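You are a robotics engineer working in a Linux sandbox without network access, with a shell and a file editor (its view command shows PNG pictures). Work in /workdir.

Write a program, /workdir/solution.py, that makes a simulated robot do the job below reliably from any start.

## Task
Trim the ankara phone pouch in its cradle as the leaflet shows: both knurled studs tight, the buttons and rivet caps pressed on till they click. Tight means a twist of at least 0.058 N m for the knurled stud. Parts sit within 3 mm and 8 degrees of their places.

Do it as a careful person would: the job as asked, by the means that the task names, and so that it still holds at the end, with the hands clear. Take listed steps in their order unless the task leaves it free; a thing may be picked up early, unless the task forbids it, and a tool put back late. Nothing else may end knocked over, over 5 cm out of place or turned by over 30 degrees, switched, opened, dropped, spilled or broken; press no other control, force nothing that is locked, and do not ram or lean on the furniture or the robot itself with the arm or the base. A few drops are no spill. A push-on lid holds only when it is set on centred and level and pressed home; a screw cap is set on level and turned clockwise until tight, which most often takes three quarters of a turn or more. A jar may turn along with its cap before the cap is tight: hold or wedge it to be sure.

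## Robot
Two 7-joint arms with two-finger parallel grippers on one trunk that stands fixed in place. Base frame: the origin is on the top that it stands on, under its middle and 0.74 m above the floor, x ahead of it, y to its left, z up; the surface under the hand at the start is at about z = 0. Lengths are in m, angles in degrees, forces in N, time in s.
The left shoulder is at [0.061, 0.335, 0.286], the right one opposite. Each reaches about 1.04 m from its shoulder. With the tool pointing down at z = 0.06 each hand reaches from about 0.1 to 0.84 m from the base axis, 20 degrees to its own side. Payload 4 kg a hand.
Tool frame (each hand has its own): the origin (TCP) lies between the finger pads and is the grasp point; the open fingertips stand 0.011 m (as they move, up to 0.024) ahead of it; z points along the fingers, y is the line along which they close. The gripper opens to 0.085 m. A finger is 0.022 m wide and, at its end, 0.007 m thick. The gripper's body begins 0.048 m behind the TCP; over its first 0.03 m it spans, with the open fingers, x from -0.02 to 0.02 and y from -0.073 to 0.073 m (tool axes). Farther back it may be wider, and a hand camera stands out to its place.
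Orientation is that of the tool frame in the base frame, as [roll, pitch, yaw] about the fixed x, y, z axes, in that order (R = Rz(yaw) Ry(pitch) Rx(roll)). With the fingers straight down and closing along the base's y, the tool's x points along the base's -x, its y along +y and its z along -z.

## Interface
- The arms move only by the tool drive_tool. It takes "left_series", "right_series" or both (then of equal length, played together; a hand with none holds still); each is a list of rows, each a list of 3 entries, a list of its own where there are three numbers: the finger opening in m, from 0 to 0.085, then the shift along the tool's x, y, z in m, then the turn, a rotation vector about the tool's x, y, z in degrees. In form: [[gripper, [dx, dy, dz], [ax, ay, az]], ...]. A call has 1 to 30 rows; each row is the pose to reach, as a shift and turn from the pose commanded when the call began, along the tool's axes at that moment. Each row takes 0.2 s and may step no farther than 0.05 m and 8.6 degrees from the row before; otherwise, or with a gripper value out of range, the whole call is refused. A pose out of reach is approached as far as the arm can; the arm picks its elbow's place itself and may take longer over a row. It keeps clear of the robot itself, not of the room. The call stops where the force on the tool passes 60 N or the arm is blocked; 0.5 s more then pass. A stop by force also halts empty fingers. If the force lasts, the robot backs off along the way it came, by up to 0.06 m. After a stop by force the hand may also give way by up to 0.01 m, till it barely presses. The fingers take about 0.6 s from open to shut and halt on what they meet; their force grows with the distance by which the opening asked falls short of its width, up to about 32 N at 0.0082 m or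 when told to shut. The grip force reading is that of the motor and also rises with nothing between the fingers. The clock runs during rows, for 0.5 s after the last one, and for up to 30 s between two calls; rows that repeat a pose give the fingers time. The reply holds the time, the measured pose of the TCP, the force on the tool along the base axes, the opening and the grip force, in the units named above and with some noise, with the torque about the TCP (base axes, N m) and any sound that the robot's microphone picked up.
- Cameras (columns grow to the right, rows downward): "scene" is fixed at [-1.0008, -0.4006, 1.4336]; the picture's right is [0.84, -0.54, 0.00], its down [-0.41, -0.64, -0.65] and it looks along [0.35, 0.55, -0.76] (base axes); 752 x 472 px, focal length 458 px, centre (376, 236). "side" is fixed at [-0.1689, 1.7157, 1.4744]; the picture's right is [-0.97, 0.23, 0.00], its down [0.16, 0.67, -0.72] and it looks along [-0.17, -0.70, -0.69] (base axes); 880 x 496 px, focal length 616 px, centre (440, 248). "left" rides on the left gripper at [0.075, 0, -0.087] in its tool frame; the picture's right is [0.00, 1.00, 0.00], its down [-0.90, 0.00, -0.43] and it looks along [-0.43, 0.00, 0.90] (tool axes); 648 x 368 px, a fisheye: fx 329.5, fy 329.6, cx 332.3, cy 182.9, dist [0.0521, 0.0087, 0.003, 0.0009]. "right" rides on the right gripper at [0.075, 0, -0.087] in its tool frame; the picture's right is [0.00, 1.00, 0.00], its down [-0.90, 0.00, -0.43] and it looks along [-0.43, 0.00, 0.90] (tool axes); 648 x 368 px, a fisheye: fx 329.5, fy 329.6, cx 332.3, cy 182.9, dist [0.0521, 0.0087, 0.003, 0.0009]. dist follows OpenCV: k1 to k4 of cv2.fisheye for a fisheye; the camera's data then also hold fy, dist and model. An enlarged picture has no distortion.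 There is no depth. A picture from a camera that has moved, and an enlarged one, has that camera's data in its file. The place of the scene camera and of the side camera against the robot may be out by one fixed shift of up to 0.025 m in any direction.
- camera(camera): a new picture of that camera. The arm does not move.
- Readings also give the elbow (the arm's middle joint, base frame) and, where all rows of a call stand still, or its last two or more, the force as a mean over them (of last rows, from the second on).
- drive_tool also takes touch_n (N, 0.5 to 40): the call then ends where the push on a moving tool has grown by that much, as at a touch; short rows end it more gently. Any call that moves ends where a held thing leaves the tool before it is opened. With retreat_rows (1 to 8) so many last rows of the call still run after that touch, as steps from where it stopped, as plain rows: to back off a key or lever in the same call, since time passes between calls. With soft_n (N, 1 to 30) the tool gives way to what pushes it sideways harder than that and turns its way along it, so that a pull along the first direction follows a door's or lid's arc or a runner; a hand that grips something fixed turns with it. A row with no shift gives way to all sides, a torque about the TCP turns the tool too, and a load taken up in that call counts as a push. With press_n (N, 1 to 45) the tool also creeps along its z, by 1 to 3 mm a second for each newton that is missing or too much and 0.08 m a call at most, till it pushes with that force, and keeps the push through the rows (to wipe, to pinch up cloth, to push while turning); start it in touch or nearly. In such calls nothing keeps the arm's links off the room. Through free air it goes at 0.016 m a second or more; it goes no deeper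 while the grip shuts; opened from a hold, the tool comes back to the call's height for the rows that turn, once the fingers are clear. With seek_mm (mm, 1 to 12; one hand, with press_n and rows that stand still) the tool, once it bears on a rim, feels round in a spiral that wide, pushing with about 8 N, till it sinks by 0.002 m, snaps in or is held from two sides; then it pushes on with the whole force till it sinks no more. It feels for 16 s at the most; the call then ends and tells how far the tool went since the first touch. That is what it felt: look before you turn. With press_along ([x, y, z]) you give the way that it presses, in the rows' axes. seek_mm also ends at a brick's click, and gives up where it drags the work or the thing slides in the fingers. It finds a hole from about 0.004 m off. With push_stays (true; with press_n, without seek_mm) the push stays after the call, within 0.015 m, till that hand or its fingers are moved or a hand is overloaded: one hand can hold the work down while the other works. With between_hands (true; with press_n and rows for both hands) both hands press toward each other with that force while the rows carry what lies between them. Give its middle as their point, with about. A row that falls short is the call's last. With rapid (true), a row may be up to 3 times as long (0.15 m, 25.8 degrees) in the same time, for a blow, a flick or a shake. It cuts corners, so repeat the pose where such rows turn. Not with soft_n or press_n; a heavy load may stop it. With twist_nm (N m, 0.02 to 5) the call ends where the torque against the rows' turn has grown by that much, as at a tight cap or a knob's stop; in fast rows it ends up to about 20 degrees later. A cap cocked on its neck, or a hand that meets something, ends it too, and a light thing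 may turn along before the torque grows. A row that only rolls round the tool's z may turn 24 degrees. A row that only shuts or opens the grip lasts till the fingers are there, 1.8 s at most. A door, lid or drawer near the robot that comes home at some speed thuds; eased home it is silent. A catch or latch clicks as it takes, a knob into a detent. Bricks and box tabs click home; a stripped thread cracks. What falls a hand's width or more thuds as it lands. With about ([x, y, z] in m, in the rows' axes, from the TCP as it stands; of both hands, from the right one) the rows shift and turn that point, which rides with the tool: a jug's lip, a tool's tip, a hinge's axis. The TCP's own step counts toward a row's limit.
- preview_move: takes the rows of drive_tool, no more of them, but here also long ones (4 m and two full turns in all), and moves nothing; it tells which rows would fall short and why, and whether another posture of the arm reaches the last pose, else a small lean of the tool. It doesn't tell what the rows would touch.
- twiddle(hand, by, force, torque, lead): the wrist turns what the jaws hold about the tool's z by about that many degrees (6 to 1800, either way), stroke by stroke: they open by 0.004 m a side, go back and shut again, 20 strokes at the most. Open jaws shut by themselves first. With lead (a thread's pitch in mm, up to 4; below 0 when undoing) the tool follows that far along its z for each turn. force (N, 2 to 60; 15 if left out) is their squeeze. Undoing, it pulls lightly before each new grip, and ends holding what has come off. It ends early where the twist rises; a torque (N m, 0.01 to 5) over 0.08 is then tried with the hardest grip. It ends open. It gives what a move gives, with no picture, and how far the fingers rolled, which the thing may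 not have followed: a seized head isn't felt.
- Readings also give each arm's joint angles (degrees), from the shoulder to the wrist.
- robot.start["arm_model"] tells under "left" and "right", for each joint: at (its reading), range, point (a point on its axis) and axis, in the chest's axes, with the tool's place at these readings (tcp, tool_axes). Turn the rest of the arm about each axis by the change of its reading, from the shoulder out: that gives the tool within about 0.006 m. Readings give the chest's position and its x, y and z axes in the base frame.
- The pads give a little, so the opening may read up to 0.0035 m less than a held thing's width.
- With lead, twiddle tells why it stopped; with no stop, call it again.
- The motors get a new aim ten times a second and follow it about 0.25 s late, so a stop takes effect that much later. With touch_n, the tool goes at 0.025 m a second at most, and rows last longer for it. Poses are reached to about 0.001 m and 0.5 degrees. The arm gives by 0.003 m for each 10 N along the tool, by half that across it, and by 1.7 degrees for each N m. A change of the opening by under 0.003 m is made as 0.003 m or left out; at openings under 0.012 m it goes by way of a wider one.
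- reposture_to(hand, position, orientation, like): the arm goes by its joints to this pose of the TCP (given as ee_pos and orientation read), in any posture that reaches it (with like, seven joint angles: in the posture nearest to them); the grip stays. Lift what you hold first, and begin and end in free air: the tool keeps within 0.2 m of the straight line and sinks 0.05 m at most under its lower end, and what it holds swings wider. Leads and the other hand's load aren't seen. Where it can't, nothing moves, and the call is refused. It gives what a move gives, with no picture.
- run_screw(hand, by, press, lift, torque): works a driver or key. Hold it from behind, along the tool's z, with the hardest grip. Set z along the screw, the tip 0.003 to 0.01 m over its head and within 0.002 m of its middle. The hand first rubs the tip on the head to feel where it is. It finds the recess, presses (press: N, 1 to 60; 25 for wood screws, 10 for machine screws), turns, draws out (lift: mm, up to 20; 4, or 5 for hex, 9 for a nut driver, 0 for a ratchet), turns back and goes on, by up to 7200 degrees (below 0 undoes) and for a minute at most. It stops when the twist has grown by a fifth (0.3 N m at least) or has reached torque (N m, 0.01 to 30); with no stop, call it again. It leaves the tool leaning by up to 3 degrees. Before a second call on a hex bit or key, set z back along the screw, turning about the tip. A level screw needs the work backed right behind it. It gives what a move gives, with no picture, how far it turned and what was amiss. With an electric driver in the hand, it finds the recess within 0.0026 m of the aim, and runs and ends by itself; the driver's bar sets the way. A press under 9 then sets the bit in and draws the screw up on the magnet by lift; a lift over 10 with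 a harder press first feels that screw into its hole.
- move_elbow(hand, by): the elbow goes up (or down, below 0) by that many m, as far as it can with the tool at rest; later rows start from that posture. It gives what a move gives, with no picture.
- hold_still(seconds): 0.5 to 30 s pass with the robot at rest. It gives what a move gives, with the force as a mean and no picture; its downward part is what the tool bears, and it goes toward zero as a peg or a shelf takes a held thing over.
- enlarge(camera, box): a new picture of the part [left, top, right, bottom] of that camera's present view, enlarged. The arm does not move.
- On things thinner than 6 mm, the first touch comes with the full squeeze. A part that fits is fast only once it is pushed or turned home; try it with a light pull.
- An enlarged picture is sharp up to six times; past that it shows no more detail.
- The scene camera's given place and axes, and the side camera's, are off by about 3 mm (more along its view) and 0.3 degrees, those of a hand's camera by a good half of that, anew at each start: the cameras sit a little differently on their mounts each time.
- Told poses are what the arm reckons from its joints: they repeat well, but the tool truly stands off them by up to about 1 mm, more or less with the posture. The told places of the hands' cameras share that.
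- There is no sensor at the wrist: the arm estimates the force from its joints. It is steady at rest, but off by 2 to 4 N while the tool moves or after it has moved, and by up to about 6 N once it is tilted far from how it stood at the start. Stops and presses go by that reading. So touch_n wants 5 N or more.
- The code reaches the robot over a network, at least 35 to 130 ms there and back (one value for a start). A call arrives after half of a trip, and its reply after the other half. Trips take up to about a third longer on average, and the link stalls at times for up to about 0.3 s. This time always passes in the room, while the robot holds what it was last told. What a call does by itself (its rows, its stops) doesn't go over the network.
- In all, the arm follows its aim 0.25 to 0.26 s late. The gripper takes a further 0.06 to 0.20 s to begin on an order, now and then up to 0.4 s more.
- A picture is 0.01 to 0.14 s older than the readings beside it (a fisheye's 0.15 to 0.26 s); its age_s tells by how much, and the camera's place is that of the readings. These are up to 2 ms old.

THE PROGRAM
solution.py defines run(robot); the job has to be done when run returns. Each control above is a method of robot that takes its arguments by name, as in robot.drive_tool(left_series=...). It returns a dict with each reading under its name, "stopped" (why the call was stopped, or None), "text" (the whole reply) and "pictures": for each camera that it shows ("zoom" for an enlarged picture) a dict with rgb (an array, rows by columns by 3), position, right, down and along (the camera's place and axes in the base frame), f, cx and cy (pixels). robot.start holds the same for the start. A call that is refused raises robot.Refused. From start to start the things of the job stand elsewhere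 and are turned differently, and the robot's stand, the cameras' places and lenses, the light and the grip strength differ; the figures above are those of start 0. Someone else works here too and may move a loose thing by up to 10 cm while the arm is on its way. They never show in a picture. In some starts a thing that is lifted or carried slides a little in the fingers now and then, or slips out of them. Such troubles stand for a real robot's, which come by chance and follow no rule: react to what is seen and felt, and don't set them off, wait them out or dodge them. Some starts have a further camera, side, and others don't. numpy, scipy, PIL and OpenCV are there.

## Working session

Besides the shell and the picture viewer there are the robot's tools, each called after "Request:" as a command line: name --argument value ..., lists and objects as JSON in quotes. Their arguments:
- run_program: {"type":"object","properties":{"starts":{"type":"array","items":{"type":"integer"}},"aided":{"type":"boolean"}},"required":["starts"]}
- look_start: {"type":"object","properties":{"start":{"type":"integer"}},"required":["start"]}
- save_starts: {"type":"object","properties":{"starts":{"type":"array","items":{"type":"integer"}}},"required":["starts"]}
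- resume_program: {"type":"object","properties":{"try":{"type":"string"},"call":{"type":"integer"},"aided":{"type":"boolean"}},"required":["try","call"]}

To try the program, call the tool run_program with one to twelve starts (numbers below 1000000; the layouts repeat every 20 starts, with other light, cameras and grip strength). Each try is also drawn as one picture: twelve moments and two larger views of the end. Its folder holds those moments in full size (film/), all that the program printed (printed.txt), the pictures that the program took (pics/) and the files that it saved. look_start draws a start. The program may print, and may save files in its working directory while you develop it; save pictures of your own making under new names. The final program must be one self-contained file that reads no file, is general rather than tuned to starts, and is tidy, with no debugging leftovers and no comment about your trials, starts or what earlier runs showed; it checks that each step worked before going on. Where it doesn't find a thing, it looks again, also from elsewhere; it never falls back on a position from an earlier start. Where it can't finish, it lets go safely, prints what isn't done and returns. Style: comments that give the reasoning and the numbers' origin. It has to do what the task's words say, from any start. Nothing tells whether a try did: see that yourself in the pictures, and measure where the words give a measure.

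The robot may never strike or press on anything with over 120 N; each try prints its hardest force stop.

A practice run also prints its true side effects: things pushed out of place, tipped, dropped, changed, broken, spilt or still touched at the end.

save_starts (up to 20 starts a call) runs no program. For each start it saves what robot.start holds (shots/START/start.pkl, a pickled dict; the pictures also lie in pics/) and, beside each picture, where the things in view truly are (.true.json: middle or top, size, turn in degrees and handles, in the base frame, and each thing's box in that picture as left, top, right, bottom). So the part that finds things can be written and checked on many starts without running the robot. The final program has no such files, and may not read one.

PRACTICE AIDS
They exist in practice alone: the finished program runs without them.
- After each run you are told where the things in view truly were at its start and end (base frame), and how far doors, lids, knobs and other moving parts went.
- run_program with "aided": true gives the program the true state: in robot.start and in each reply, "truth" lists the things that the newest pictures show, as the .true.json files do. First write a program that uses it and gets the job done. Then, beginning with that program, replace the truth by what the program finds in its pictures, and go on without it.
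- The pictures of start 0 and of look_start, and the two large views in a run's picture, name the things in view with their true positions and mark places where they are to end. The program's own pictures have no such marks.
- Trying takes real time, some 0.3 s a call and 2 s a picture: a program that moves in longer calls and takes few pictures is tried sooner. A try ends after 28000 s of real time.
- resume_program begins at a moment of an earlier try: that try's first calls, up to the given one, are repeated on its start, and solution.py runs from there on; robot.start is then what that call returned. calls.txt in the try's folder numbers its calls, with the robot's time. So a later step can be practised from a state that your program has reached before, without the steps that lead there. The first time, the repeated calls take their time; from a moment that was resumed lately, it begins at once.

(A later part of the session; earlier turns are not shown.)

```bash
cd /workdir && cat dev/src/60_job.py
```

```text
# --------------------------------------------------------------------------------- job

class Job:
    CARRY_Z = 0.09     # of the TCP: a held part then clears a stud on its post by 15 mm
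    TRIES = 12         # for each step

    def __init__(self, robot):
        self.robot = robot
        self.right, self.left = Hand(robot, "right"), Hand(robot, "left")
        self.hands = self.right, self.left
        self.pouch = self.leaflet = None
        self.loose = {}        # kind -> likely poses of loose parts, best first
        self.stands = []       # blocks for the emptied stands, in the pouch's frame
        self.done = []         # places whose part is on and fastened
        self.failures = []     # (hand, stance) at which a grip or a placing went wrong
        self.attempt = 0       # at the present step; later ones look from elsewhere
        self.heard = 0         # clicks before the present step
        self.astray = False    # its part looked to be on its pin, but did not feel so

    # ---- getting about

    def route(self, start, goal):
        """Waypoints to a goal, over the parts.  The camera stands out 0.1 m, so the wrist turns
        only in a lane between the robot's trunk and the leaflet, and nearly upright."""
        if start.near(goal, 0.075, 10):
            top = max(start.at[2], goal.at[2])
            return [start.raised(top), goal.raised(top), goal]
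        far = self.leaflet.foot.at[0] - 0.135 if self.leaflet else 0.38
        ends = [s.raised(max(s.at[2], self.CARRY_Z)) for s in (start, goal)]
        lane = [Stance(np.array([np.clip(s.at[0], 0.22, far), *s.at[1:]]), s.yaw,
                       float(np.clip(s.lean, -22, 22))) for s in ends]
        return [ends[0], *lane, ends[1], goal]

    def travel(self, hand, goal, step=0.04, rest=2):
        self.clear_way_for(hand)
        hand.move(*self.route(hand.stance, goal), step=step, rest=rest)

    def park(self, hand):
        """Takes a hand up and out to its own side."""
        goal = Stance(np.array([0.35, -0.3 if hand is self.right else 0.62, 0.3]), hand.easy_yaw + 40)
        try:
            if not hand.stance.near(goal, 0.02, 10):
                hand.move(*self.route(hand.stance, goal))
        except Trouble:
            # Going by the joints may dip by 0.05 m, so it has to begin well over the parts.
            if hand.tool.at[2] < self.CARRY_Z + 0.05:
                hand.move(hand.stance.raised(self.CARRY_Z + 0.07))
            hand.unwind(goal)
        if hand.contorted:
            hand.unwind(goal)

    def clear_way_for(self, hand):
        self.park(self.left if hand is self.right else self.right)

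    def in_reach(self, hand, *stances):
        """Whether a hand can travel to these stances in turn, once the other has made way."""
        if not all(hand.comfortable(stance) for stance in stances):
            return False
        self.clear_way_for(hand)
        legs = zip((hand.stance, *stances), stances)
        return hand.reaches([point for leg in legs for point in self.route(*leg)])

    def vantage(self, hand, point, yaws, distance, sidestep=0.0):
        """A stance in reach, as upright as may be, from which a hand sees a point, and one
        beside it."""
        for lean, yaw, side in itertools.product((0, 10, -10, 20, -20), yaws, {sidestep, -sidestep}):
            stance = facing(point, yaw, lean, distance)
            pair = stance.shifted(side * stance.pose.axes[:, 1]), stance
            if (all(clearance(s, hand.OPEN, [], self.leaflet) > 0.015 for s in pair)
                    and self.in_reach(hand, *pair)):
                return pair
        return None

    # ---- looking round

    def overview(self, hand, x, y, leans):
        """Wide pictures from 0.3 m up, steep and slanting, each also enlarged in two halves."""
        views = []
        at = np.array([x, y, 0.3]) + [(0, 0, 0), (-0.04, 0.05, 0), (0.02, -0.05, 0)][self.attempt % 3]
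        for lean in leans:
            stance = Stance(at, 0.0 if hand is self.right else -15.0, lean)
            if self.in_reach(hand, stance):
                hand.gap = hand.OPEN
                self.travel(hand, stance)
                views += [hand.picture(), hand.enlarge([40, 0, 340, 230]),
                          hand.enlarge([324, 0, 624, 230])]
        return views

    def find_pouch(self):
        """Finds the pouch in wide pictures, and gives them."""
        views = []
        for y in (0.08, -0.15, 0.2):
            views += self.overview(self.right, 0.33, y, (22, -8))
            pose = spot_pouch(wide(views))
            if pose:
                self.pouch = self.pouch or Pouch(pose)
                # A navy part that lies against the pouch misleads the wide pictures, so its print
                # counts for more: first where it was, and then anywhere near.
                for reach in (8 * MM, 0.25):
                    if any(self.pouch.locate(view, reach) for view in views):
                        break
                    self.pouch.pose = pose
                return views
        raise Trouble("the pouch is not to be seen")

    def plain(self, views, kind):
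        """Views without what is known to look like a kind of part: the print, mounted parts."""
        if kind.colour == "navy":
            views = [self.pouch.without_print(view) for view in views]
        for place in self.done:
            if place.kind.colour == kind.colour or (kind, place.kind) == (CAP, WHITE):
                views = [v.painted(v.cover(place.kind, place.on(self.pouch.pose))) for v in views]
        return views

    def survey(self):
        """Looks over the table within reach and lists where the parts still wanted seem to be."""
        views = self.find_pouch()
        x, y = self.pouch.pose.at[:2]
        views += self.overview(self.right, x + 0.03, y - 0.31, (-8, 22))
        views += self.overview(self.left, x + 0.06, max(y + 0.33, 0.5), (22, 0))
        self.leaflet = self.leaflet or Leaflet(wide(views), self.pouch.pose)
        # Large parts come first and claim their ground: a corner of the band looks like a strap.
        claimed, plain, self.loose = [], {}, {}
        for kind in sorted(filter(self.wanted, KINDS), key=lambda kind: -kind.size.prod()):
            if kind.colour not in plain:
                plain[kind.colour] = self.plain(views, kind)
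            # A level of 11 mm cuts a stud on the table or on the board; the rest lie higher.
            level = Pose.level(x + 0.06, y - 0.06, 11 * MM if kind is STUD else 21 * MM)
            points = grid(level, 0.3, 0.48, 3 * MM if kind.flat else 1.5 * MM)
            poses = [pose for _, pose in candidates(plain[kind.colour], kind, points, 14)
                     if self.is_free(kind, pose.at, claimed)]
            if kind is CAP:
                # The sharp shadow of a bare stand glitters like chrome, so what is by one comes last.
                poses.sort(key=lambda pose: any(stand.gap_to(self.pouch.pose.local(pose.at)) < 12 * MM
                                                for stand in self.stands))
            # Of two like parts the one nearer the pouch goes first, for it may be in the way.
            likely = sorted(poses[:self.wanted(kind)], key=lambda p: norm(p.at - self.pouch.pose.at))
            self.loose[kind] = likely + poses[len(likely):5 + self.attempt]
            claimed += [(kind, pose) for pose in likely]

    def wanted(self, kind):
        return sum(place.kind is kind and place not in self.done for place in LEAFLET_STEPS)

    def is_free(self, kind, point, claimed):
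        """Rules out the leaflet's own pictures, and parts of this colour that are known."""
        x, y, _ = self.leaflet.foot.local(point)
        return not (x > -4 * MM and abs(y) < 0.225 + 0.3 * x) and not any(
            other.colour == kind.colour and block_of(other, pose).gap_to(point) < 4 * MM
            for other, pose in claimed)

    def calibrate(self, hand):
        """Corrects a hand camera's mount on the bare pins, and learns the pouch's print."""
        views, poses = [], []
        hand.gap = hand.OPEN
        middle = self.pouch.pose.place([9 * MM, 0, 0])
        for distance in (0.12, 0.14):
            for yaw in (0, -90, -180) if hand is self.right else (-90, -180, -270):
                stances = self.vantage(hand, middle, [yaw, yaw - 30, yaw + 30], distance)
                if stances:
                    self.travel(hand, stances[0], rest=4)
                    view = hand.look(middle, 0.09)
                    share, pose = fit_pins(view, self.pouch.pose)
                    if share > SEEN:
                        views.append(view)
                        poses.append(pose)
            if len(views) >= 3:
                mount, pose, misfit = solve_mount(views, poses)
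                if misfit < 0.5 * MM:
                    hand.mount, self.pouch.pose = mount, pose
                    for view in views:
                        self.pouch.learn(view, fit_outline([view], PINS, pose, SLIDE + RISE + SPIN)[1])
                    return
        raise Trouble(f"the {hand.side} camera does not make out the pins")

    def relocate(self, hand, point):
        """Finds the pouch anew round a point, in the frame of this hand as it stands."""
        if not (self.pouch.locate(hand.look(point, 0.06))
                or self.pouch.locate(hand.look((point + self.pouch.pose.at) / 2, 0.09), 20 * MM)):
            raise Trouble("the pouch's print is not recognised")

    def inspect(self, kind, point):
        """Measures a part in two close pictures 60 mm apart; gives None if it is not there."""
        yaws = np.roll([0, 45, -45, 90, -90, 135, -135], -3 * self.attempt)
        for hand in sorted(self.hands, key=lambda hand: abs(norm(point - hand.shoulder) - 0.45)):
            stances = self.vantage(hand, point, hand.easy_yaw + yaws, 0.09, 0.06)
            if stances:
                hand.gap, views = hand.OPEN, []
                for stance in stances:
                    self.travel(hand, stance, rest=3)
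                    views.append(hand.look(point, 0.022 + 0.55 * kind.size.max()))
                if block_of(CLOTH, self.pouch.pose).gap_to(point) < 0:
                    self.pouch.locate(hand.look(point, 0.07))
                return measure(views, self.plain(views, kind), kind, point, self.solids())
        return None

    def find(self, kind):
        """The pose of a loose part.  One that has fallen may lie in odd light or half hidden, so
        the best doubtful fit is taken once a new survey has shown nothing surer."""
        found = []
        while self.loose.get(kind) and not (found and found[-1][0] > 0):
            guess = self.loose[kind].pop(0)
            sure, pose = self.inspect(kind, guess.at) or (None, None)
            if pose:
                self.loose[kind] = [other for other in self.loose[kind]
                                    if norm((other.at - pose.at)[:2]) > 0.012]
                # The ends of bright metal are hard to tell apart, but not if it was laid there.
                if on_side(kind, pose) and pose.axes[:, 2] @ guess.axes[:, 2] < -0.7:
                    pose = centred(kind, pose.axes @ turn(Y, 180), pose.place(kind.middle))
                # Where the fingers have failed more than once, the part may never have been.
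                found.append((sure - 0.1 * max(0, self.failures_at(pose, 0.02) - 1), pose))
        sure, pose = max(found, key=lambda fit: fit[0], default=(0.0, None))
        if not pose or (sure <= 0 and self.attempt < 2):
            raise Trouble(f"no loose {kind.name} is to be seen")
        # The height of a part that leans is a few mm unsure, but it is not in the board.
        on_board = self.solids()[0].gap_to(pose.at) < -kind.size.max() / 2
        return pose.shifted(max(0.0, on_board * BOARD_Z - underside(kind, pose)) * Z)

    def failures_at(self, pose, radius):
        return sum(norm((stance.at - pose.at)[:2]) < radius for _, stance in self.failures)

    def refit(self, hand, kind, pose, reach):
        """A part's pose in a new picture, from a good guess; None if it is not there."""
        view = hand.look(pose.place(kind.middle), 0.55 * kind.size.max() + reach + 3 * MM)
        spin = SPIN if kind.flat else []
        tries = [slide_outline([view], kind, pose.nudged(np.r_[np.zeros(5), off]), reach)
                 for off in ((-3, -1.5, 0, 1.5, 3) if spin else (0,))]
        share, pose = fit_outline([view], kind, max(tries, key=lambda t: t[0])[1], SLIDE + spin)
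        return pose if share > 0.7 * SEEN else None

    # ---- taking a part

    @property
    def seats(self):
        """The pouch's frame at its height over the table, from which the fixture's heights count."""
        return Pose.level(*self.pouch.pose.at[:2], POUCH_Z, self.pouch.pose.yaw)

    def solids(self):
        """Blocks for the fixture (the board first), the emptied stands and the mounted parts."""
        return (fixture_blocks(self.seats)
                + [replace(stand, pose=self.seats @ stand.pose) for stand in self.stands]
                + [block_of(place.kind, place.on(self.seats)) for place in self.done])

    def planner(self, kind, pose):
        """A planner that knows what is fixed, and the other loose parts."""
        blocks = self.solids()
        for other, poses in self.loose.items():
            blocks += [block_of(other, guess.shifted(-4 * MM * Z))
                       for guess in poses[:self.wanted(other) - (other is kind)]
                       if norm((guess.at - pose.place(kind.middle))[:2]) > 12 * MM]
        return Planner(kind, pose, self.seats, blocks, self.leaflet, self.failures)

    def choose(self, plans):
        """The best plan that is in reach, if any.  Plans are tried in bands of like cost, hand
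        by hand, since the other hand has to make way for each check.  Those of a band are much
        alike, so only some are tried."""
        plans = sorted((plan for plan in plans if plan.cost < 100), key=lambda plan: plan.cost)
        for _, band in itertools.groupby(plans, lambda plan: (plan.cost - plans[0].cost) // 5):
            band = list(band)
            for hand in dict.fromkeys(plan.hand for plan in band):
                own = [plan for plan in band if plan.hand is hand]
                for plan in own[:3] + own[3::max(1, len(own) // 8)]:
                    if self.in_reach(hand, plan.pick, plan.drop):
                        return plan
        return None

    def plan(self, place, pose, moves):
        """How to take a part.  One that does not lie square and upright, or leaves the fingers
        too little room, is first laid down on a free spot; less readily with each such move."""
        planner = self.planner(place.kind, pose)
        plans = planner.to_seat(self.hands, place) if pose.tilt < 0.01 else []
        if min((plan.cost for plan in plans), default=math.inf) > 12 + 8 * moves:
            plans += [replace(plan, cost=plan.cost + 12) for either in planner.both_ways()
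< truncated lines 275-296 >
...el(hand, plan.pick.shifted(0.015 * Z))
            touched = hand.sink(0.025 if plan.on_top else 0.018)
            if not plan.on_top:
                hand.back_off(MM * touched)
                hand.feel(way, step=2.5 * MM, force=10)
            elif touched:
                hand.push(6, 2.0, way)
            hand.back_off(0.02)
            self.loose[kind].insert(0, Pose(pose.place(kind.middle) + way / 2))
        return plan

    def grip(self, plan, kind, pose):
        """Grips a part and measures how it lies in the fingers."""
        hand, width = plan.hand, grip_span(kind, pose, plan.pick.yaw)[1]
        hand.gap = width + 2 * MARGIN
        height = pose.place(kind.cloud)[:, 2].max() - underside(kind, pose) + 8 * MM
        self.travel(hand, plan.pick.shifted(height * Z), rest=3)
        seen = self.refit(hand, kind, pose, 4.5 * MM)
        if not seen:
            raise Trouble(f"the {kind.name} is no longer where it was")
        stance, _ = grip_stance(kind, seen, plan.pick.yaw + wrap(seen.yaw - pose.yaw), plan.pick.lean,
                                plan.aside)
        hand.move(stance.shifted(height * Z))
        hand.settle(stance.at + height * Z, tolerance=0.7 * MM)
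        touched = hand.sink(height, step=3 * MM, force=8)
        if touched and hand.tool.at[2] > stance.at[2] + 1.5 * MM:
            raise Trouble(f"the fingers met something beside the {kind.name}")
        if (kind.flat or kind is CAP) and not on_stand(kind, pose):
            # There are only 4 or 5 mm to take hold of, so the fingertips feel for the ground.
            hand.sink(5 * MM, step=0.8 * MM)
            hand.back_off(fingertip(width) - fingertip(hand.gap))
        elif not touched:
            hand.settle(stance.at, tolerance=0.5 * MM)
        # 5 mm short of the width squeezes with about 27 N, which marks none of the parts.
        hand.set_gap(width - 5 * MM)
        # The closing fingers centre the part between them.
        held = hand.tool.inverse() @ seen
        held.at[1] -= hand.tool.local(grip_span(kind, seen, stance.yaw)[0])[1]
        hand.load = Load(kind, held, width)
        hand.check_hold()
        seen = plan.to_seat and self.refit(hand, kind, hand.tool @ held, 2.5 * MM)
        if seen:
            # So if it is seen off their middle, it is the camera's mount that is still out.
            seen = hand.tool.inverse() @ seen
            error = seen.place(kind.middle)[1] * Y
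            hand.mount = hand.mount.shifted(-error)
            hand.load.held = held if kind.metal else seen.shifted(-error)
        if on_stand(kind, pose):
            (x, y, peg), stand = np.multiply(STANDS[kind], MM), self.pouch.pose.inverse() @ pose
            self.stands += [Block(stand, (x, y), STAND_Z), Block(stand, (2 * MM, 2 * MM), STAND_Z + peg)]
        hand.lift(0.012, step=0.004)

    def lay_down(self, hand, stance):
        """Lays the held part on the board under a stance."""
        kind = hand.load.kind
        self.travel(hand, stance, step=0.025)
        hand.sink(Planner.HOVER + 5 * MM, step=2 * MM)
        hand.back_off(MM)
        laid = hand.tool @ hand.load.held
        self.loose.setdefault(kind, []).insert(0, Pose(laid.place(kind.middle), laid.axes))
        hand.let_go()

    # ---- setting it on its pins

    def clicked(self):
        return self.right.clicks + self.left.clicks > self.heard

    def lower(self, hand, place, goal):
        """Lowers the held part onto a goal; tells whether the pins went into its holes."""
        def height():
            return ((hand.tool @ hand.load.held).at[2] - goal[2]) / MM

        hand.settle(goal + (max(place.pins) + 0.5) * MM * Z, hand.load.held.at)
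        # A hole's rim may catch on a pin's taper.  Each new light push then draws it on further.
        for _ in range(5):
            before = height()
            hand.sink((before - place.loose + 1) * MM)
            hand.check_hold()
            # Leaning fingers meet the cloth before the part does.
            if height() < place.loose + 1.2 or hand.lowest < goal[2] + 1.5 * MM or self.clicked():
                return True
            if before - height() < 0.25:
                break
        # A part that missed stands on the tips.  One that has them well inside slides on alone.
        return height() < min(place.pins) - 1.6

    def set_down(self, hand, place, drop):
        """Carries the held part to its place, and lets it go on its pins."""
        kind, gripped = place.kind, hand.load.held
        hover = (max(place.pins) + 4) * MM * Z
        self.travel(hand, drop.shifted(hover), step=0.025, rest=3)
        # A hole takes a pin's tip that is up to 1.6 mm off; after two misses the aim feels round.
        for misses, off in enumerate(1.3 * MM * np.array([0 * X, 0 * X, X, -X, Y, -Y])):
            hand.check_hold()
            self.relocate(hand, place.on(self.pouch.pose).at)
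            # Only a new picture tells if the part has slid in the fingers.  But it misleads if the
            # part slid down, and on metal that mirrors the pads, so it is believed by turns.
            seen = misses % 2 == kind.metal and self.refit(hand, kind, hand.tool @ gripped, 2.5 * MM)
            hand.load.held = hand.tool.inverse() @ seen if seen else gripped
            part, target = hand.tool @ hand.load.held, place.on(self.pouch.pose)
            goal = target.at + turn(Z, hand.stance.yaw) @ off
            askew = wrap(target.yaw - part.yaw, 180) if kind.flat else 0.0
            hand.move(Stance(hand.stance.at + goal + hover - part.at, hand.stance.yaw + askew,
                             hand.stance.lean))
            if self.lower(hand, place, goal):
                hand.let_go()
                self.astray = False
                return
            hand.back_off((goal + hover - (hand.tool @ hand.load.held).at)[2])
        raise Trouble(f"the {kind.name} does not go onto its pin")

    def bring(self, place):
        """Gets a loose part onto its pins; gives the hand that did, or None if it was on them."""
        kind, pose, stroke = place.kind, None, None
        for moves in range(8):
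            before, pose = pose, self.find(kind)
            # A stud is left on its post in any case: its thread may have taken.
            if place.holds(self.pouch.pose, pose) and not (self.astray and kind.snaps):
                return None
            if stroke and norm((pose.at - before.at)[:2]) < 3 * MM:
                self.failures.append((stroke.hand, stroke.pick))
                stroke = None
            else:
                stroke = self.draw_out(kind, pose)
            if stroke:
                continue
            plan = self.plan(place, pose, moves)
            try:
                self.grip(plan, kind, pose)
                if plan.to_seat:
                    self.set_down(plan.hand, place, plan.drop)
                    return plan.hand
                self.lay_down(plan.hand, plan.drop)
            except Trouble:
                self.failures.append((plan.hand, plan.hand.stance))
                raise
        raise Trouble(f"the {kind.name} does not come to lie upright")

    # ---- fastening

    def over_seat(self, place, hand):
        """Brings a hand straight over a seat, free to turn; this hand if it can."""
        above = place.on(self.pouch.pose).at * [1, 1, 0] + (POUCH_Z + 0.085) * Z
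        for hand in dict.fromkeys((hand, *self.hands)):
            yaws = [hand.stance.yaw, *(hand.easy_yaw + np.array([0, -60, 60]))]
            for yaw in np.roll(yaws, -self.attempt):
                low = Stance(above - 0.06 * Z, yaw)
                if (all(hand.comfortable(Stance(low.at, yaw + more)) for more in (-60, 60))
                        and self.in_reach(hand, Stance(above, yaw), low)):
                    hand.gap = hand.OPEN
                    self.travel(hand, Stance(above, yaw), rest=3)
                    self.relocate(hand, place.on(self.pouch.pose).at)
                    return hand
        raise Trouble(f"no hand reaches straight down on the {place.kind.name}")

    def sits(self, hand, place):
        """Whether a picture from over its seat shows a part on its pins."""
        # A stud may be anywhere along its thread, so it is looked for half way.
        target = place.on(self.pouch.pose).shifted(min(place.loose, 2.2) * MM * Z)
        view = hand.look(target.place(place.kind.middle), 0.55 * place.kind.size.max() + 8 * MM)
        return self.clicked() or (not self.astray and lies_at(view, place.kind, target))

    def feel_top(self, hand, place):
        """Sets the shut fingertips on a round part; gives its height above its seat in mm."""
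        home = place.on(self.pouch.pose).at + (place.kind.size[2] + fingertip(0.0)) * Z
        above = (place.loose + 7) * MM
        hand.set_gap(0.0)
        hand.move(Stance(home + (above + 2 * MM) * Z, hand.stance.yaw), step=0.02)
        hand.settle(home + above * Z, tolerance=0.9 * MM)
        hand.sink(above + 3 * MM)
        return (hand.tool.at[2] - home[2]) / MM

    def press_home(self, hand, place):
        """Presses a button or cap with the shut fingertips until it clicks.  The grip alone
        could not: a part slides in it at about 27 N."""
        for force in (25, 45, 45):
            if not self.clicked():
                hand.push(force, 1.4)
        if not self.clicked():
            self.astray = True
            raise Trouble(f"the {place.kind.name} does not click")

    def screw_home(self, hand, place):
        """Runs a stud down its post and tightens it."""
        width = STUD.size[0]
        # At 5 mm over the strap the fingertips hold the knurl all the way down, and they pass
        # over the strap's own pin and D-ring.
        axis = place.on(self.pouch.pose).at + (5 * MM + fingertip(width)) * Z
        hand.back_off(5 * MM)
        hand.set_gap(width + 2 * MARGIN)
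        hand.settle(axis + 0.015 * Z)
        if hand.sink(0.015, step=3 * MM, force=8):
            raise Trouble("the fingers met something beside the stud")
        # The thread's 4.4 mm at a pitch of 0.7 mm are 2300 degrees.  The twist asked for is about
        # twice the 0.058 N m that count as tight, and it has to come up twice running.
        yaw, stops = hand.stance.yaw, 0
        for _ in range(8):
            hand.settle(axis)
            hand.set_gap(width - 3.5 * MM)
            stopped = hand.twiddle(by=720, force=20, torque=0.11, lead=0.7)
            hand.set_gap(width + 1.5 * MARGIN)
            hand.move(Stance(hand.stance.at, yaw))
            stops = stops + 1 if "rose to the torque" in str(stopped) else 0
            if stops == 2:
                hand.back_off(0.02)
                if self.feel_top(hand, place) < place.loose / 2:
                    return
                break
        raise Trouble("the stud does not come down tight")

    def fasten(self, hand, place):
        """Feels that a round part is on its pin, and screws or presses it home."""
        # A bare pin is 2.7 mm or more lower, and a part that leans on it 3 mm or more higher.
        # The touch is good to about 1 mm, and is doubted more with each try.
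        height, slack = self.feel_top(hand, place), min(0.15 * self.attempt, 1.0)
        if not self.clicked() and not -1.5 - slack < height < place.loose + 1.8 + slack:
            self.astray = True
            raise Trouble(f"the {place.kind.name} does not feel to be on its pin")
        (self.screw_home if place.kind is STUD else self.press_home)(hand, place)
        hand.back_off(0.02)

    def study_band(self, hand, place):
        """Learns the band's dots, from where enough of the print shows beside it."""
        point = self.pouch.pose.place([-25 * MM, 0, 0])
        for yaw in hand.easy_yaw + np.array([45, -45]):
            stances = self.vantage(hand, point, [yaw, yaw - 30, yaw + 30], 0.11)
            if stances:
                self.travel(hand, stances[0], rest=4)
                view = hand.look(point, 0.08)
                if self.pouch.locate(view):
                    self.pouch.learn_patch(view, place)

    # ---- the whole

    def free_hands(self):
        """After a mishap: lays down what is still held, and takes both hands up and away."""
        for hand in sorted(self.hands, key=lambda hand: hand.tool.at[2]):
            if hand.holds_load() and not self.clicked():
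                hand.back_off(0.02)
                planner = self.planner(hand.load.kind, hand.tool @ hand.load.held)
                planner.gap = hand.load.width + 2 * MARGIN
                for _, stance in planner.free_spots(hand, hand.stance.lean)[:20]:
                    if self.in_reach(hand, stance):
                        self.lay_down(hand, stance)
                        break
            if hand.load or hand.tool.at[2] < self.CARRY_Z:
                hand.let_go()
            self.park(hand)

    def prepare(self):
        if not self.attempt:
            self.survey()
        for hand in (self.left, self.right):
            self.calibrate(hand)

    def fit(self, place):
        """One step of the leaflet."""
        kind = place.kind
        # After a mishap the part may well sit on its pins: it was let go, or slipped, over them.
        hand = self.attempt and self.over_seat(place, self.right)
        if not (hand and self.sits(hand, place)):
            if self.attempt:
                self.loose[kind].insert(0, Pose(place.on(self.pouch.pose).place(kind.middle)))
            carrier = self.bring(place)
            hand = self.over_seat(place, carrier if carrier and kind is not STUD else self.right)
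            if carrier and not self.sits(hand, place):
                raise Trouble(f"the {kind.name} is not on its pin")
        if kind is BAND:
            self.study_band(hand, place)
        elif not kind.flat and not self.clicked():
            self.fasten(hand, place)
        self.done.append(place)

    def persist(self, step, *arguments):
        """Does a step; after a mishap it takes stock of the table and tries again."""
        self.heard, self.failures, self.astray = self.right.clicks + self.left.clicks, [], False
        for self.attempt in range(self.TRIES):
            try:
                if self.attempt:
                    self.free_hands()
                    self.survey()
                return step(*arguments)
            except (Trouble, self.robot.Refused) as trouble:
                print(f"Mishap: {trouble}")
        raise Trouble("the step keeps failing")

    def trim(self):
        self.persist(self.prepare)
        for place in LEAFLET_STEPS:
            self.persist(self.fit, place)


def run(robot):
    job = Job(robot)
    for step in (job.trim, job.free_hands):
        try:
            step()
        except (Trouble, robot.Refused) as trouble:
            print(f"Giving up: {trouble}")
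    missing = [place.kind.name for place in LEAFLET_STEPS if place not in job.done]
    print("Not done: " + ", ".join(missing) if missing else "The pouch is trimmed.")
```

```bash
cd /workdir && cat dev/src/25_find.py
```

```text
def colour_map(rgb, colour, step):
    """How much each pixel of a plan with this step looks like the colour, from 0 to 1.

    The logarithms of red/green and blue/green hardly change with the light.  They read about
    (-0.1, 0.5) on navy, (0.5, 0.5) on magenta, (0.25, -1.1) on yellow and brass, (0.6, -0.8)
    on orange, (-0.8, -0.5) on green, (0.3, -0.3) on wood and (-0.1, 0) on the board.
    """
    smooth = cv2.GaussianBlur(rgb, (0, 0), max(0.5, 0.8 * MM / step))
    log = np.log(smooth.astype(np.float32) + 6.0)
    red, blue = log[..., 0] - log[..., 1], log[..., 2] - log[..., 1]
    yellow = ramp(-blue - red, 0.3, 0.6)
    if colour == "yellow":
        return yellow * ramp(red, -0.3, -0.1)
    if colour == "navy":
        return ramp(blue - np.maximum(red, 0), 0.18, 0.33)
    if colour == "cloth":
        return ramp(blue, 0.12, 0.27)
    if colour == "green":
        return ramp(-red, 0.35, 0.6)
    if colour == "orange":
        return ramp(red, 0.2, 0.35) * ramp(-blue, 0.4, 0.6) * ramp(red + 0.4 * blue, 0.0, 0.1)
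    grey = 1 - ramp(np.hypot(red, blue + 0.06), 0.17, 0.3)
    around = cv2.medianBlur(smooth[..., 0], round(20 * MM / step) * 2 + 1)
    bright = ramp(log[..., 0] - np.log(around + 6.0), 0.05, 0.3)
    if colour == "white":
        return grey * bright
    # Chrome has no hue of its own, but it glitters where the board and shadows are smooth.
    detail = log[..., 0] - cv2.GaussianBlur(log[..., 0], (0, 0), 2 * MM / step)
    glitter = ramp(np.sqrt(cv2.GaussianBlur(detail ** 2, (0, 0), 1.5 * MM / step)), 0.012, 0.05)
    return ramp(cv2.GaussianBlur(grey, (0, 0), 1.5 * MM / step), 0.5, 0.9) * np.maximum(glitter, bright)


def stencil(corners, step, half):
    """A filter that gives the mean inside a convex outline less twice that of a belt round it."""
    mask = np.zeros((2 * half + 1,) * 2, np.uint8)
    hull = cv2.convexHull(np.round((corners[:, :2] / step + half) * 16).astype(np.int32))
    cv2.fillConvexPoly(mask, hull, 1, shift=4)
    away = cv2.distanceTransform(1 - mask, cv2.DIST_L2, 3) * step
    belt = (away > 4 * MM) & (away < 10 * MM)
    return (mask / mask.sum() - 2 * belt / belt.sum()).astype(np.float32)


def match_shape(image, cloud, step, yaws):
    """For each pixel, the best response of a colour map to an outline, and the yaw of it."""
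    half = int((np.hypot(cloud[:, 0], cloud[:, 1]).max() + 10 * MM) / step) + 1
    scores = np.array([cv2.filter2D(image, -1, stencil(cloud @ turn(Z, yaw).T, step, half),
                                    borderType=cv2.BORDER_REPLICATE) for yaw in yaws])
    return scores.max(0), np.asarray(yaws)[scores.argmax(0)]


def candidates(views, kind, points, count):
    """The likeliest places of a part on a grid of points, by colour and size: (score, pose)."""
    step = norm(points[0, 1] - points[0, 0])
    near = np.ones((int(12 * MM / step) | 1,) * 2)
    scores, yaws = [], []
    for view in views:
        rgb, shown = view.plan(points)
        # What is hidden may have any colour: else a corner of the band would pass for a strap.
        image = np.where(shown, colour_map(rgb, kind.colour, step), 0.5).astype(np.float32)
        score, yaw = match_shape(image, kind.cloud, step, range(0, 180, 6) if kind.flat else [0])
        scores.append(np.maximum(score, 0))
        yaws.append(yaw)
    # Views from different sides put a tall part up to 6 mm apart, and brass that mirrors the
    # light has no colour in some of them, so the two best views nearby count.
    support = np.sort([cv2.dilate(score, near) for score in scores], axis=0)[-2:].mean(0)
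    scores = np.array(scores)
    merit = 0.9 * support + 0.1 * scores.max(0)
    found = []
    for _ in range(count):
        best = np.unravel_index(merit.argmax(), merit.shape)
        if merit[best] < 0.12:
            break
        yaw = yaws[scores[:, best[0], best[1]].argmax()][best]
        found.append((float(merit[best]), Pose(points[best], turn(Z, yaw))))
        merit[np.linalg.norm(points - points[best], axis=-1) < 0.55 * kind.size[:2].sum()] = 0
    return found


def outline(kind, pose, view, rings=True):
    """Points of a part on the edges that a view should show, and the edges' normals there."""
    points, tangents = [], []
    for body in kind.bodies:
        pixels = view.project(pose.place(body))
        hull = cv2.convexHull(pixels.astype(np.float32), returnPoints=False)[:, 0]
        hull = np.r_[hull, hull[0]]
        sides = np.diff(pixels[hull], axis=0)
        run = np.r_[0, np.cumsum(np.linalg.norm(sides, axis=1))]
        count = int(np.clip(run[-1] / view.scale(pose.at) / (0.7 * MM), 20, 140))
        marks = np.linspace(0, run[-1], count, endpoint=False)
        points.append(np.stack([np.interp(marks, run, column) for column in body[hull].T], -1))
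        tangents.append(sides[np.searchsorted(run, marks, "right") - 1])
    sight = pose.local(view.camera.at)
    for ring, side in kind.rings if rings else ():
        if side * sight[2] > 0.25 * norm(sight):
            seen = view.project(pose.place(ring))
            points.append(ring)
            tangents.append(np.roll(seen, -1, 0) - np.roll(seen, 1, 0))
    normals = np.concatenate(tangents)[:, ::-1] * [1, -1]
    return np.concatenate(points), normals / np.linalg.norm(normals, axis=1, keepdims=True)


def edge_strength(view, blur, pixels, normals):
    """The colour gradient across and along the expected edge, at rows of pixels per normal."""
    xx, xy, yy = np.moveaxis(sample(view.filtered(blur)[0], pixels), -1, 0)
    nx, ny = normals.T[..., None].astype(np.float32)
    across = np.maximum(xx * nx * nx + 2 * xy * nx * ny + yy * ny * ny, 0)
    return np.sqrt(across), np.sqrt(np.maximum(xx + yy - across, 0))


def stitching(view, kind, pose, blur=1.0, moved=np.zeros((1, 2))):
    """How much lighter the four seams of a flat part, 2.2 mm inside its edges, are than the cloth
    on both sides of them, for each shift in pixels.  The band's edge hardly shows on the pouch's
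    stripe of the same cloth, but its seams do."""
    lines = (view.project(pose.place(kind.seam(inset * MM))) for inset in (2.2, 1.3, 3.1))
    seam, *beside = (sample(view.filtered(blur)[1], line[:, None] + moved).reshape(4, 40, -1).mean(1)
                     for line in lines)
    return seam - np.maximum(*beside)


def slide_outline(views, kind, pose, reach, step=0.35 * MM):
    """Tries the outline at level shifts of up to reach; gives the best score and pose."""
    shifts = grid(Pose(np.zeros(3)), reach, reach, step).reshape(-1, 3)
    total = 0.0
    for view in views:
        points, normals = outline(kind, pose, view)
        pixels = view.project(pose.place(points))
        moved = view.project(pose.at + shifts) - view.project(pose.at)
        blur = 0.7 * step * view.scale(pose.at)
        across, along = edge_strength(view, blur, pixels[:, None] + moved, normals)
        total = total + np.mean(across / (across + 2 * along + 0.03), axis=0)
        if kind.flat:
            total = total + stitching(view, kind, pose, blur, moved).mean(0)
    return float(total.max()) / len(views), pose.shifted(shifts[total.argmax()])


def edge_offsets(view, kind, pose, reach, blur):
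    """For each outline point, how far off along its normal the nearest clear edge lies (m)."""
    points, normals = outline(kind, pose, view)
    scale = view.scale(pose.at)
    offsets = np.linspace(-reach, reach, 33)
    pixels = view.project(pose.place(points))
    across, along = edge_strength(view, blur * scale,
                                  pixels[:, None] + normals[:, None] * offsets[:, None] * scale,
                                  normals)
    inner = across[:, 1:-1]
    peaks = (inner >= across[:, :-2]) & (inner > across[:, 2:]) & (inner > 2 * along[:, 1:-1])
    merit = peaks * (inner > 0.015) * inner * np.exp(-(offsets[1:-1] / reach) ** 2)
    clear = (merit.max(1) > 0) & view.inside(pixels, 5)
    return points[clear], normals[clear], offsets[1:-1][merit.argmax(1)][clear], len(points)


SLIDE, SPIN = [0, 1], [5]          # components of a step as Pose.nudged takes it
RISE, TILT = [2], [3, 4]
FREE = SLIDE + RISE + TILT + SPIN
SEEN = 0.4                         # an outline with this share on edges is the part's


def fit_outline(views, kind, pose, free, coarse=1):
    """Draws an outline onto the edges within about coarse mm; gives the share of it that then
    lies on one, and its pose."""
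    unit = np.diag([MM, MM, MM, 1.0, 1.0, 1.0])[free]
    size, blur = coarse * MM, min(coarse, 5) * 0.1 * MM
    for reach in (0.9, 0.7, 0.5, 0.5):
        slopes, offsets = [], []
        for view in views:
            points, normals, offset, _ = edge_offsets(view, kind, pose, reach * size, blur)
            here = view.project(pose.place(points))
            slopes.append(np.array([np.sum((view.project(pose.nudged(u).place(points)) - here)
                                           * normals, 1) for u in unit]).T / view.scale(pose.at))
            offsets.append(offset)
        slopes, offsets = np.concatenate(slopes) / size, np.concatenate(offsets) / size
        step = np.zeros(len(free))
        for _ in range(8):
            weighted = slopes.T / (1 + ((offsets - slopes @ step) / 0.15) ** 2)
            step = np.linalg.solve(weighted @ slopes + 0.01 * np.eye(len(free)), weighted @ offsets)
        pose = pose.nudged(step @ unit)
    shares = [np.sum(abs(offset) < 0.3 * size) / count for *_, offset, count
              in (edge_offsets(view, kind, pose, 0.6 * size, blur) for view in views)]
    return float(min(shares)), pose


def lies_at(view, kind, pose):
    """Whether a view shows a part at a pose, within the play that it has on its pins."""
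    if not kind.flat:
        share, fitted = fit_outline([view], kind, slide_outline([view], kind, pose, 3 * MM)[1], SLIDE)
        # A part has 0.55 or more of its outline on edges; the print round a bare pin has 0.45 at most.
        return share > 0.48 and norm(fitted.at - pose.at) < 2.7 * MM
    shifts = grid(pose, 1.6 * MM, 1.6 * MM, 0.2 * MM).reshape(-1, 3)
    moved = view.project(shifts) - view.project(pose.at)
    spin = math.degrees(1.5 * MM / (kind.size.max() - 0.022))
    poses = [pose @ Pose.level(0, 0, rise * MM, yaw)
             for rise in (-1, 0, 1) for yaw in np.linspace(-spin, spin, 9)]
    # The weakest of the four seams has a contrast of 0.15 or more; off a pin it has 0.06 at most.
    return max(stitching(view, kind, pose, 1.0, moved).min(0).max() for pose in poses) > 0.1


def centred(kind, axes, middle):
    return Pose(middle - axes @ kind.middle, axes)


def underside(kind, pose):
    return float(pose.place(kind.cloud)[:, 2].min())


def along_sight(view, point, z):
    """The point at height z on a view's line of sight to a point."""
    ray = point - view.camera.at
    return view.camera.at + ray * (z - view.camera.at[2]) / ray[2]


def resting_fits(views, kind, spot):
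    """Fits of a part that lies squarely on one of the known levels, near a spot of its colour."""
    if kind.flat:
        attitudes = [turn(Z, spot.yaw + end + off) for end in (0, 180) for off in (-3, -1.5, 0, 1.5, 3)]
    else:
        attitudes = [np.eye(3), turn(Y, 180)] + [turn(Z, a) @ turn(Y, 90) for a in range(0, 360, 15)]
    tries = []
    for axes, level in itertools.product(attitudes, LEVELS):
        height = -((kind.cloud - kind.middle) @ axes[2]).min()
        pose = centred(kind, axes, along_sight(views[-1], spot.at, level + height))
        # The spot of a cap is drawn toward the edge of its shadow by up to 9 mm.
        tries.append(slide_outline(views, kind, pose, (9 if kind is CAP else 5) * MM, 0.5 * MM))
    # A round part gets its chance upright, on its side and upside down alike.
    poses = [pose for _, pose in sorted(tries, key=lambda t: -t[0])]
    groups = [[pose for pose in poses if round(pose.tilt) == tilt] for tilt in (0, 90, 180)]
    fits = []
    for pose in (pose for group in groups for pose in group[:8]):
        spin = SPIN if kind.flat or abs(pose.tilt - 90) < 45 else []
        pose = slide_outline(views, kind, pose, MM, 0.25 * MM)[1]
        pose = fit_outline(views, kind, pose, SLIDE + spin)[1]
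        # The cameras tell heights to 1 or 2 mm, so the height is free for the verdict.
        share, free = fit_outline(views, kind, pose, SLIDE + RISE + spin)
        if abs(free.at[2] - pose.at[2]) < 3 * MM:
            fits.append((share - 15 * abs(free.at[2] - pose.at[2]), pose))
    return fits


def leaning_fits(views, patches, kind, spot):
    """Fits of a part in any attitude: first to the patch of its colour, then to its edges."""
    if kind.flat:
        attitudes = [spot.axes] + [spot.axes @ turn(axis, tilt)
                                   for tilt in (30, 70) for axis in (X, -X, Y, -Y)]
    else:
        attitudes = [np.eye(3)] + [turn(Z, a) @ turn(Y, tilt)
                                   for tilt in (35, 70) for a in range(0, 360, 45)]
    tries = []
    for axes, z in itertools.product(attitudes, (0.008, 0.022, 0.036)):
        pose = centred(kind, axes, along_sight(views[-1], spot.at, z))
        for coarse in (4 + kind.size.max() / (10 * MM), 5, 2):
            share, pose = fit_outline(patches, kind, pose, FREE, coarse)
        tries.append((share, pose))
    fits = []
    for _, pose in sorted(tries, key=lambda t: -t[0])[:24]:
        # A patch of colour hardly tells the two ends of a part apart.
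        for axes in (pose.axes, pose.axes @ turn(Z if kind.flat else Y, 180)):
            twin = fit_outline(views, kind, centred(kind, axes, pose.place(kind.middle)), FREE, 2)[1]
            fits.append(fit_outline(views, kind, twin, FREE))
    return fits


def hole_verdict(views, kind, pose):
    """From -1 to 1: whether the hole under a button or cap is dark where it ought to show."""
    verdicts = []
    for view in views:
        sight = pose.local(view.camera.at)
        if kind.snaps and sight[2] < -0.25 * norm(sight):
            hole, face = (sample(view.rgb, view.project(pose.place(circle(r, 0)))[None]).sum(-1) + 30
                          for r in (1.5, 3.6))
            verdicts.append(2 * ramp(np.percentile(np.log(face / hole), 25), 0.0, 0.3) - 1)
    return float(np.mean(verdicts)) if verdicts else 0.0


def colour_verdict(patches, kind, pose):
    """How much more of the part's colour there is within its outline than just outside it."""
    verdicts = []
    for view in patches:
        middle = view.project(pose.place(kind.middle))
        spokes = view.project(pose.place(outline(kind, pose, view, rings=False)[0])) - middle
        beyond = 1 + 2.5 * MM * view.scale(pose.at) / np.linalg.norm(spokes, axis=1, keepdims=True)
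        rows = middle + np.array([0.4 * spokes, 0.65 * spokes, 0.85 * spokes, beyond * spokes])
        likeness = np.maximum(sample(view.rgb[..., 0], rows) - 100.0, 0).mean(1) / 150
        verdicts.append(likeness[:3].mean() - likeness[3])
    return float(np.mean(verdicts))


def levelled(kind, pose):
    """A part that seems to lean a little near a known level is taken to lie squarely on it."""
    x, y, z = pose.place(kind.middle) - kind.middle
    level = min(LEVELS, key=lambda level: abs(level - z))
    # A dome's tilt is hard to see, and on a stand a peg keeps it upright.
    most = 6 if kind.flat else 22 if level == STAND_Z and kind.snaps else 12
    slight = pose.tilt < most and abs(level - z) < 3.5 * MM
    return Pose.level(x, y, level, pose.yaw if kind.flat else 0.0) if slight else pose


def ring_end(views, pose):
    """A strap's pose, turned end for end if its D-ring shows only at the other end."""
    brass = [view.patches("yellow", pose.at) for view in views]
    twin = pose @ Pose.level(0, 0, 0, 180)
    here, there = (np.mean([sample(view.rgb[..., 0], view.project(p.place(D_RING))[None])
                            for view in brass]) for p in (pose, twin))
    # The patches run from 100 to 250, and along a D-ring they read 190 or more.
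    return twin if here < 125 and there > 160 else pose


def possible(kind, pose, solids):
    """Whether a part can lie at a pose.  A bare stand has about the size of a cap or a stud, and
    the whole board would come along with it, so the part's core has to be clear of all that is
    fixed, within the 3 mm that a fit may be out."""
    core = pose.place(np.r_[kind.middle + 0.6 * (kind.cloud - kind.middle), [kind.middle]])
    return underside(kind, pose) > -3 * MM and all(
        solid.distance(core).min() > -3 * MM for solid in solids if solid.gap_to(pose.at) < 0.04)


def rate(views, patches, kind, share, pose):
    """A fit's merit against others of the same thing, and how sure it is that this is the part:
    above 0 beyond doubt, and None if it is not."""
    colour = colour_verdict(patches, kind, pose)
    seams = np.mean([stitching(view, kind, pose) for view in views]) if kind.flat else 0.0
    merit = share + 0.3 * colour + 0.2 * hole_verdict(views, kind, pose) + seams
    # Share and colour add up to under 1.2 on anything else, and mostly to 1.3 or more on a part;
    # brass reads 0.1 less.  Chrome's colour says little, but it is below 0 on wood.
    sure = share - 0.53 if kind is CAP else share + colour - 1.25 + 0.1 * kind.metal
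    sure = max(sure, min(seams - 0.15, colour - 0.3)) if kind.flat and seams > 0.15 else sure
    return merit, sure if colour > 0.05 and (sure > 0 or share > 0.38) else None


def measure(views, plain, kind, near, solids):
    """(sureness, pose) of what may be a loose part near a point, from close views of two sides.

    plain holds the same views with what is known to have the part's colour painted out.
    """
    spots = [spot for _, spot in candidates(plain[-1:], kind, grid(Pose(near), 0.06, 0.06, MM), 3)
             if norm(spot.at - near) < 0.04]
    # In hard light a cap merges with the shadows beside it, and makes no spot of its own.
    spots = sorted(spots, key=lambda spot: norm(spot.at - near)) + [Pose(near)] * (kind is CAP)
    patches = [view.patches(kind.colour, near) for view in plain]
    found = []
    for spot in spots:
        # A free fit catches more stray edges than a bound one, most of all on metal, whose
        # sides mirror the ground.  So it has to be clearly better.
        fits = [(share, (0.25 if kind.metal else 0.12) - 0.08 * (abs(pose.tilt - 90) < 45), pose)
                for share, pose in resting_fits(views, kind, spot)]
        fits += [(share, 0.0, pose) for share, pose in leaning_fits(views, patches, kind, spot)]
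        rated = [(*rate(views, patches, kind, share, pose), bonus, pose)
                 for share, bonus, pose in fits if share > 0.3 and possible(kind, pose, solids)]
        rated = [(merit + bonus, sure, pose) for merit, sure, bonus, pose in rated if sure is not None]
        if rated:
            pose = levelled(kind, max(rated, key=lambda fit: fit[0])[2])
            found.append((max(sure for _, sure, _ in rated),
                          ring_end(views, pose) if kind is STRAP else pose))
            if found[-1][0] > 0:
                break
    return max(found, key=lambda fit: fit[0], default=None)
```

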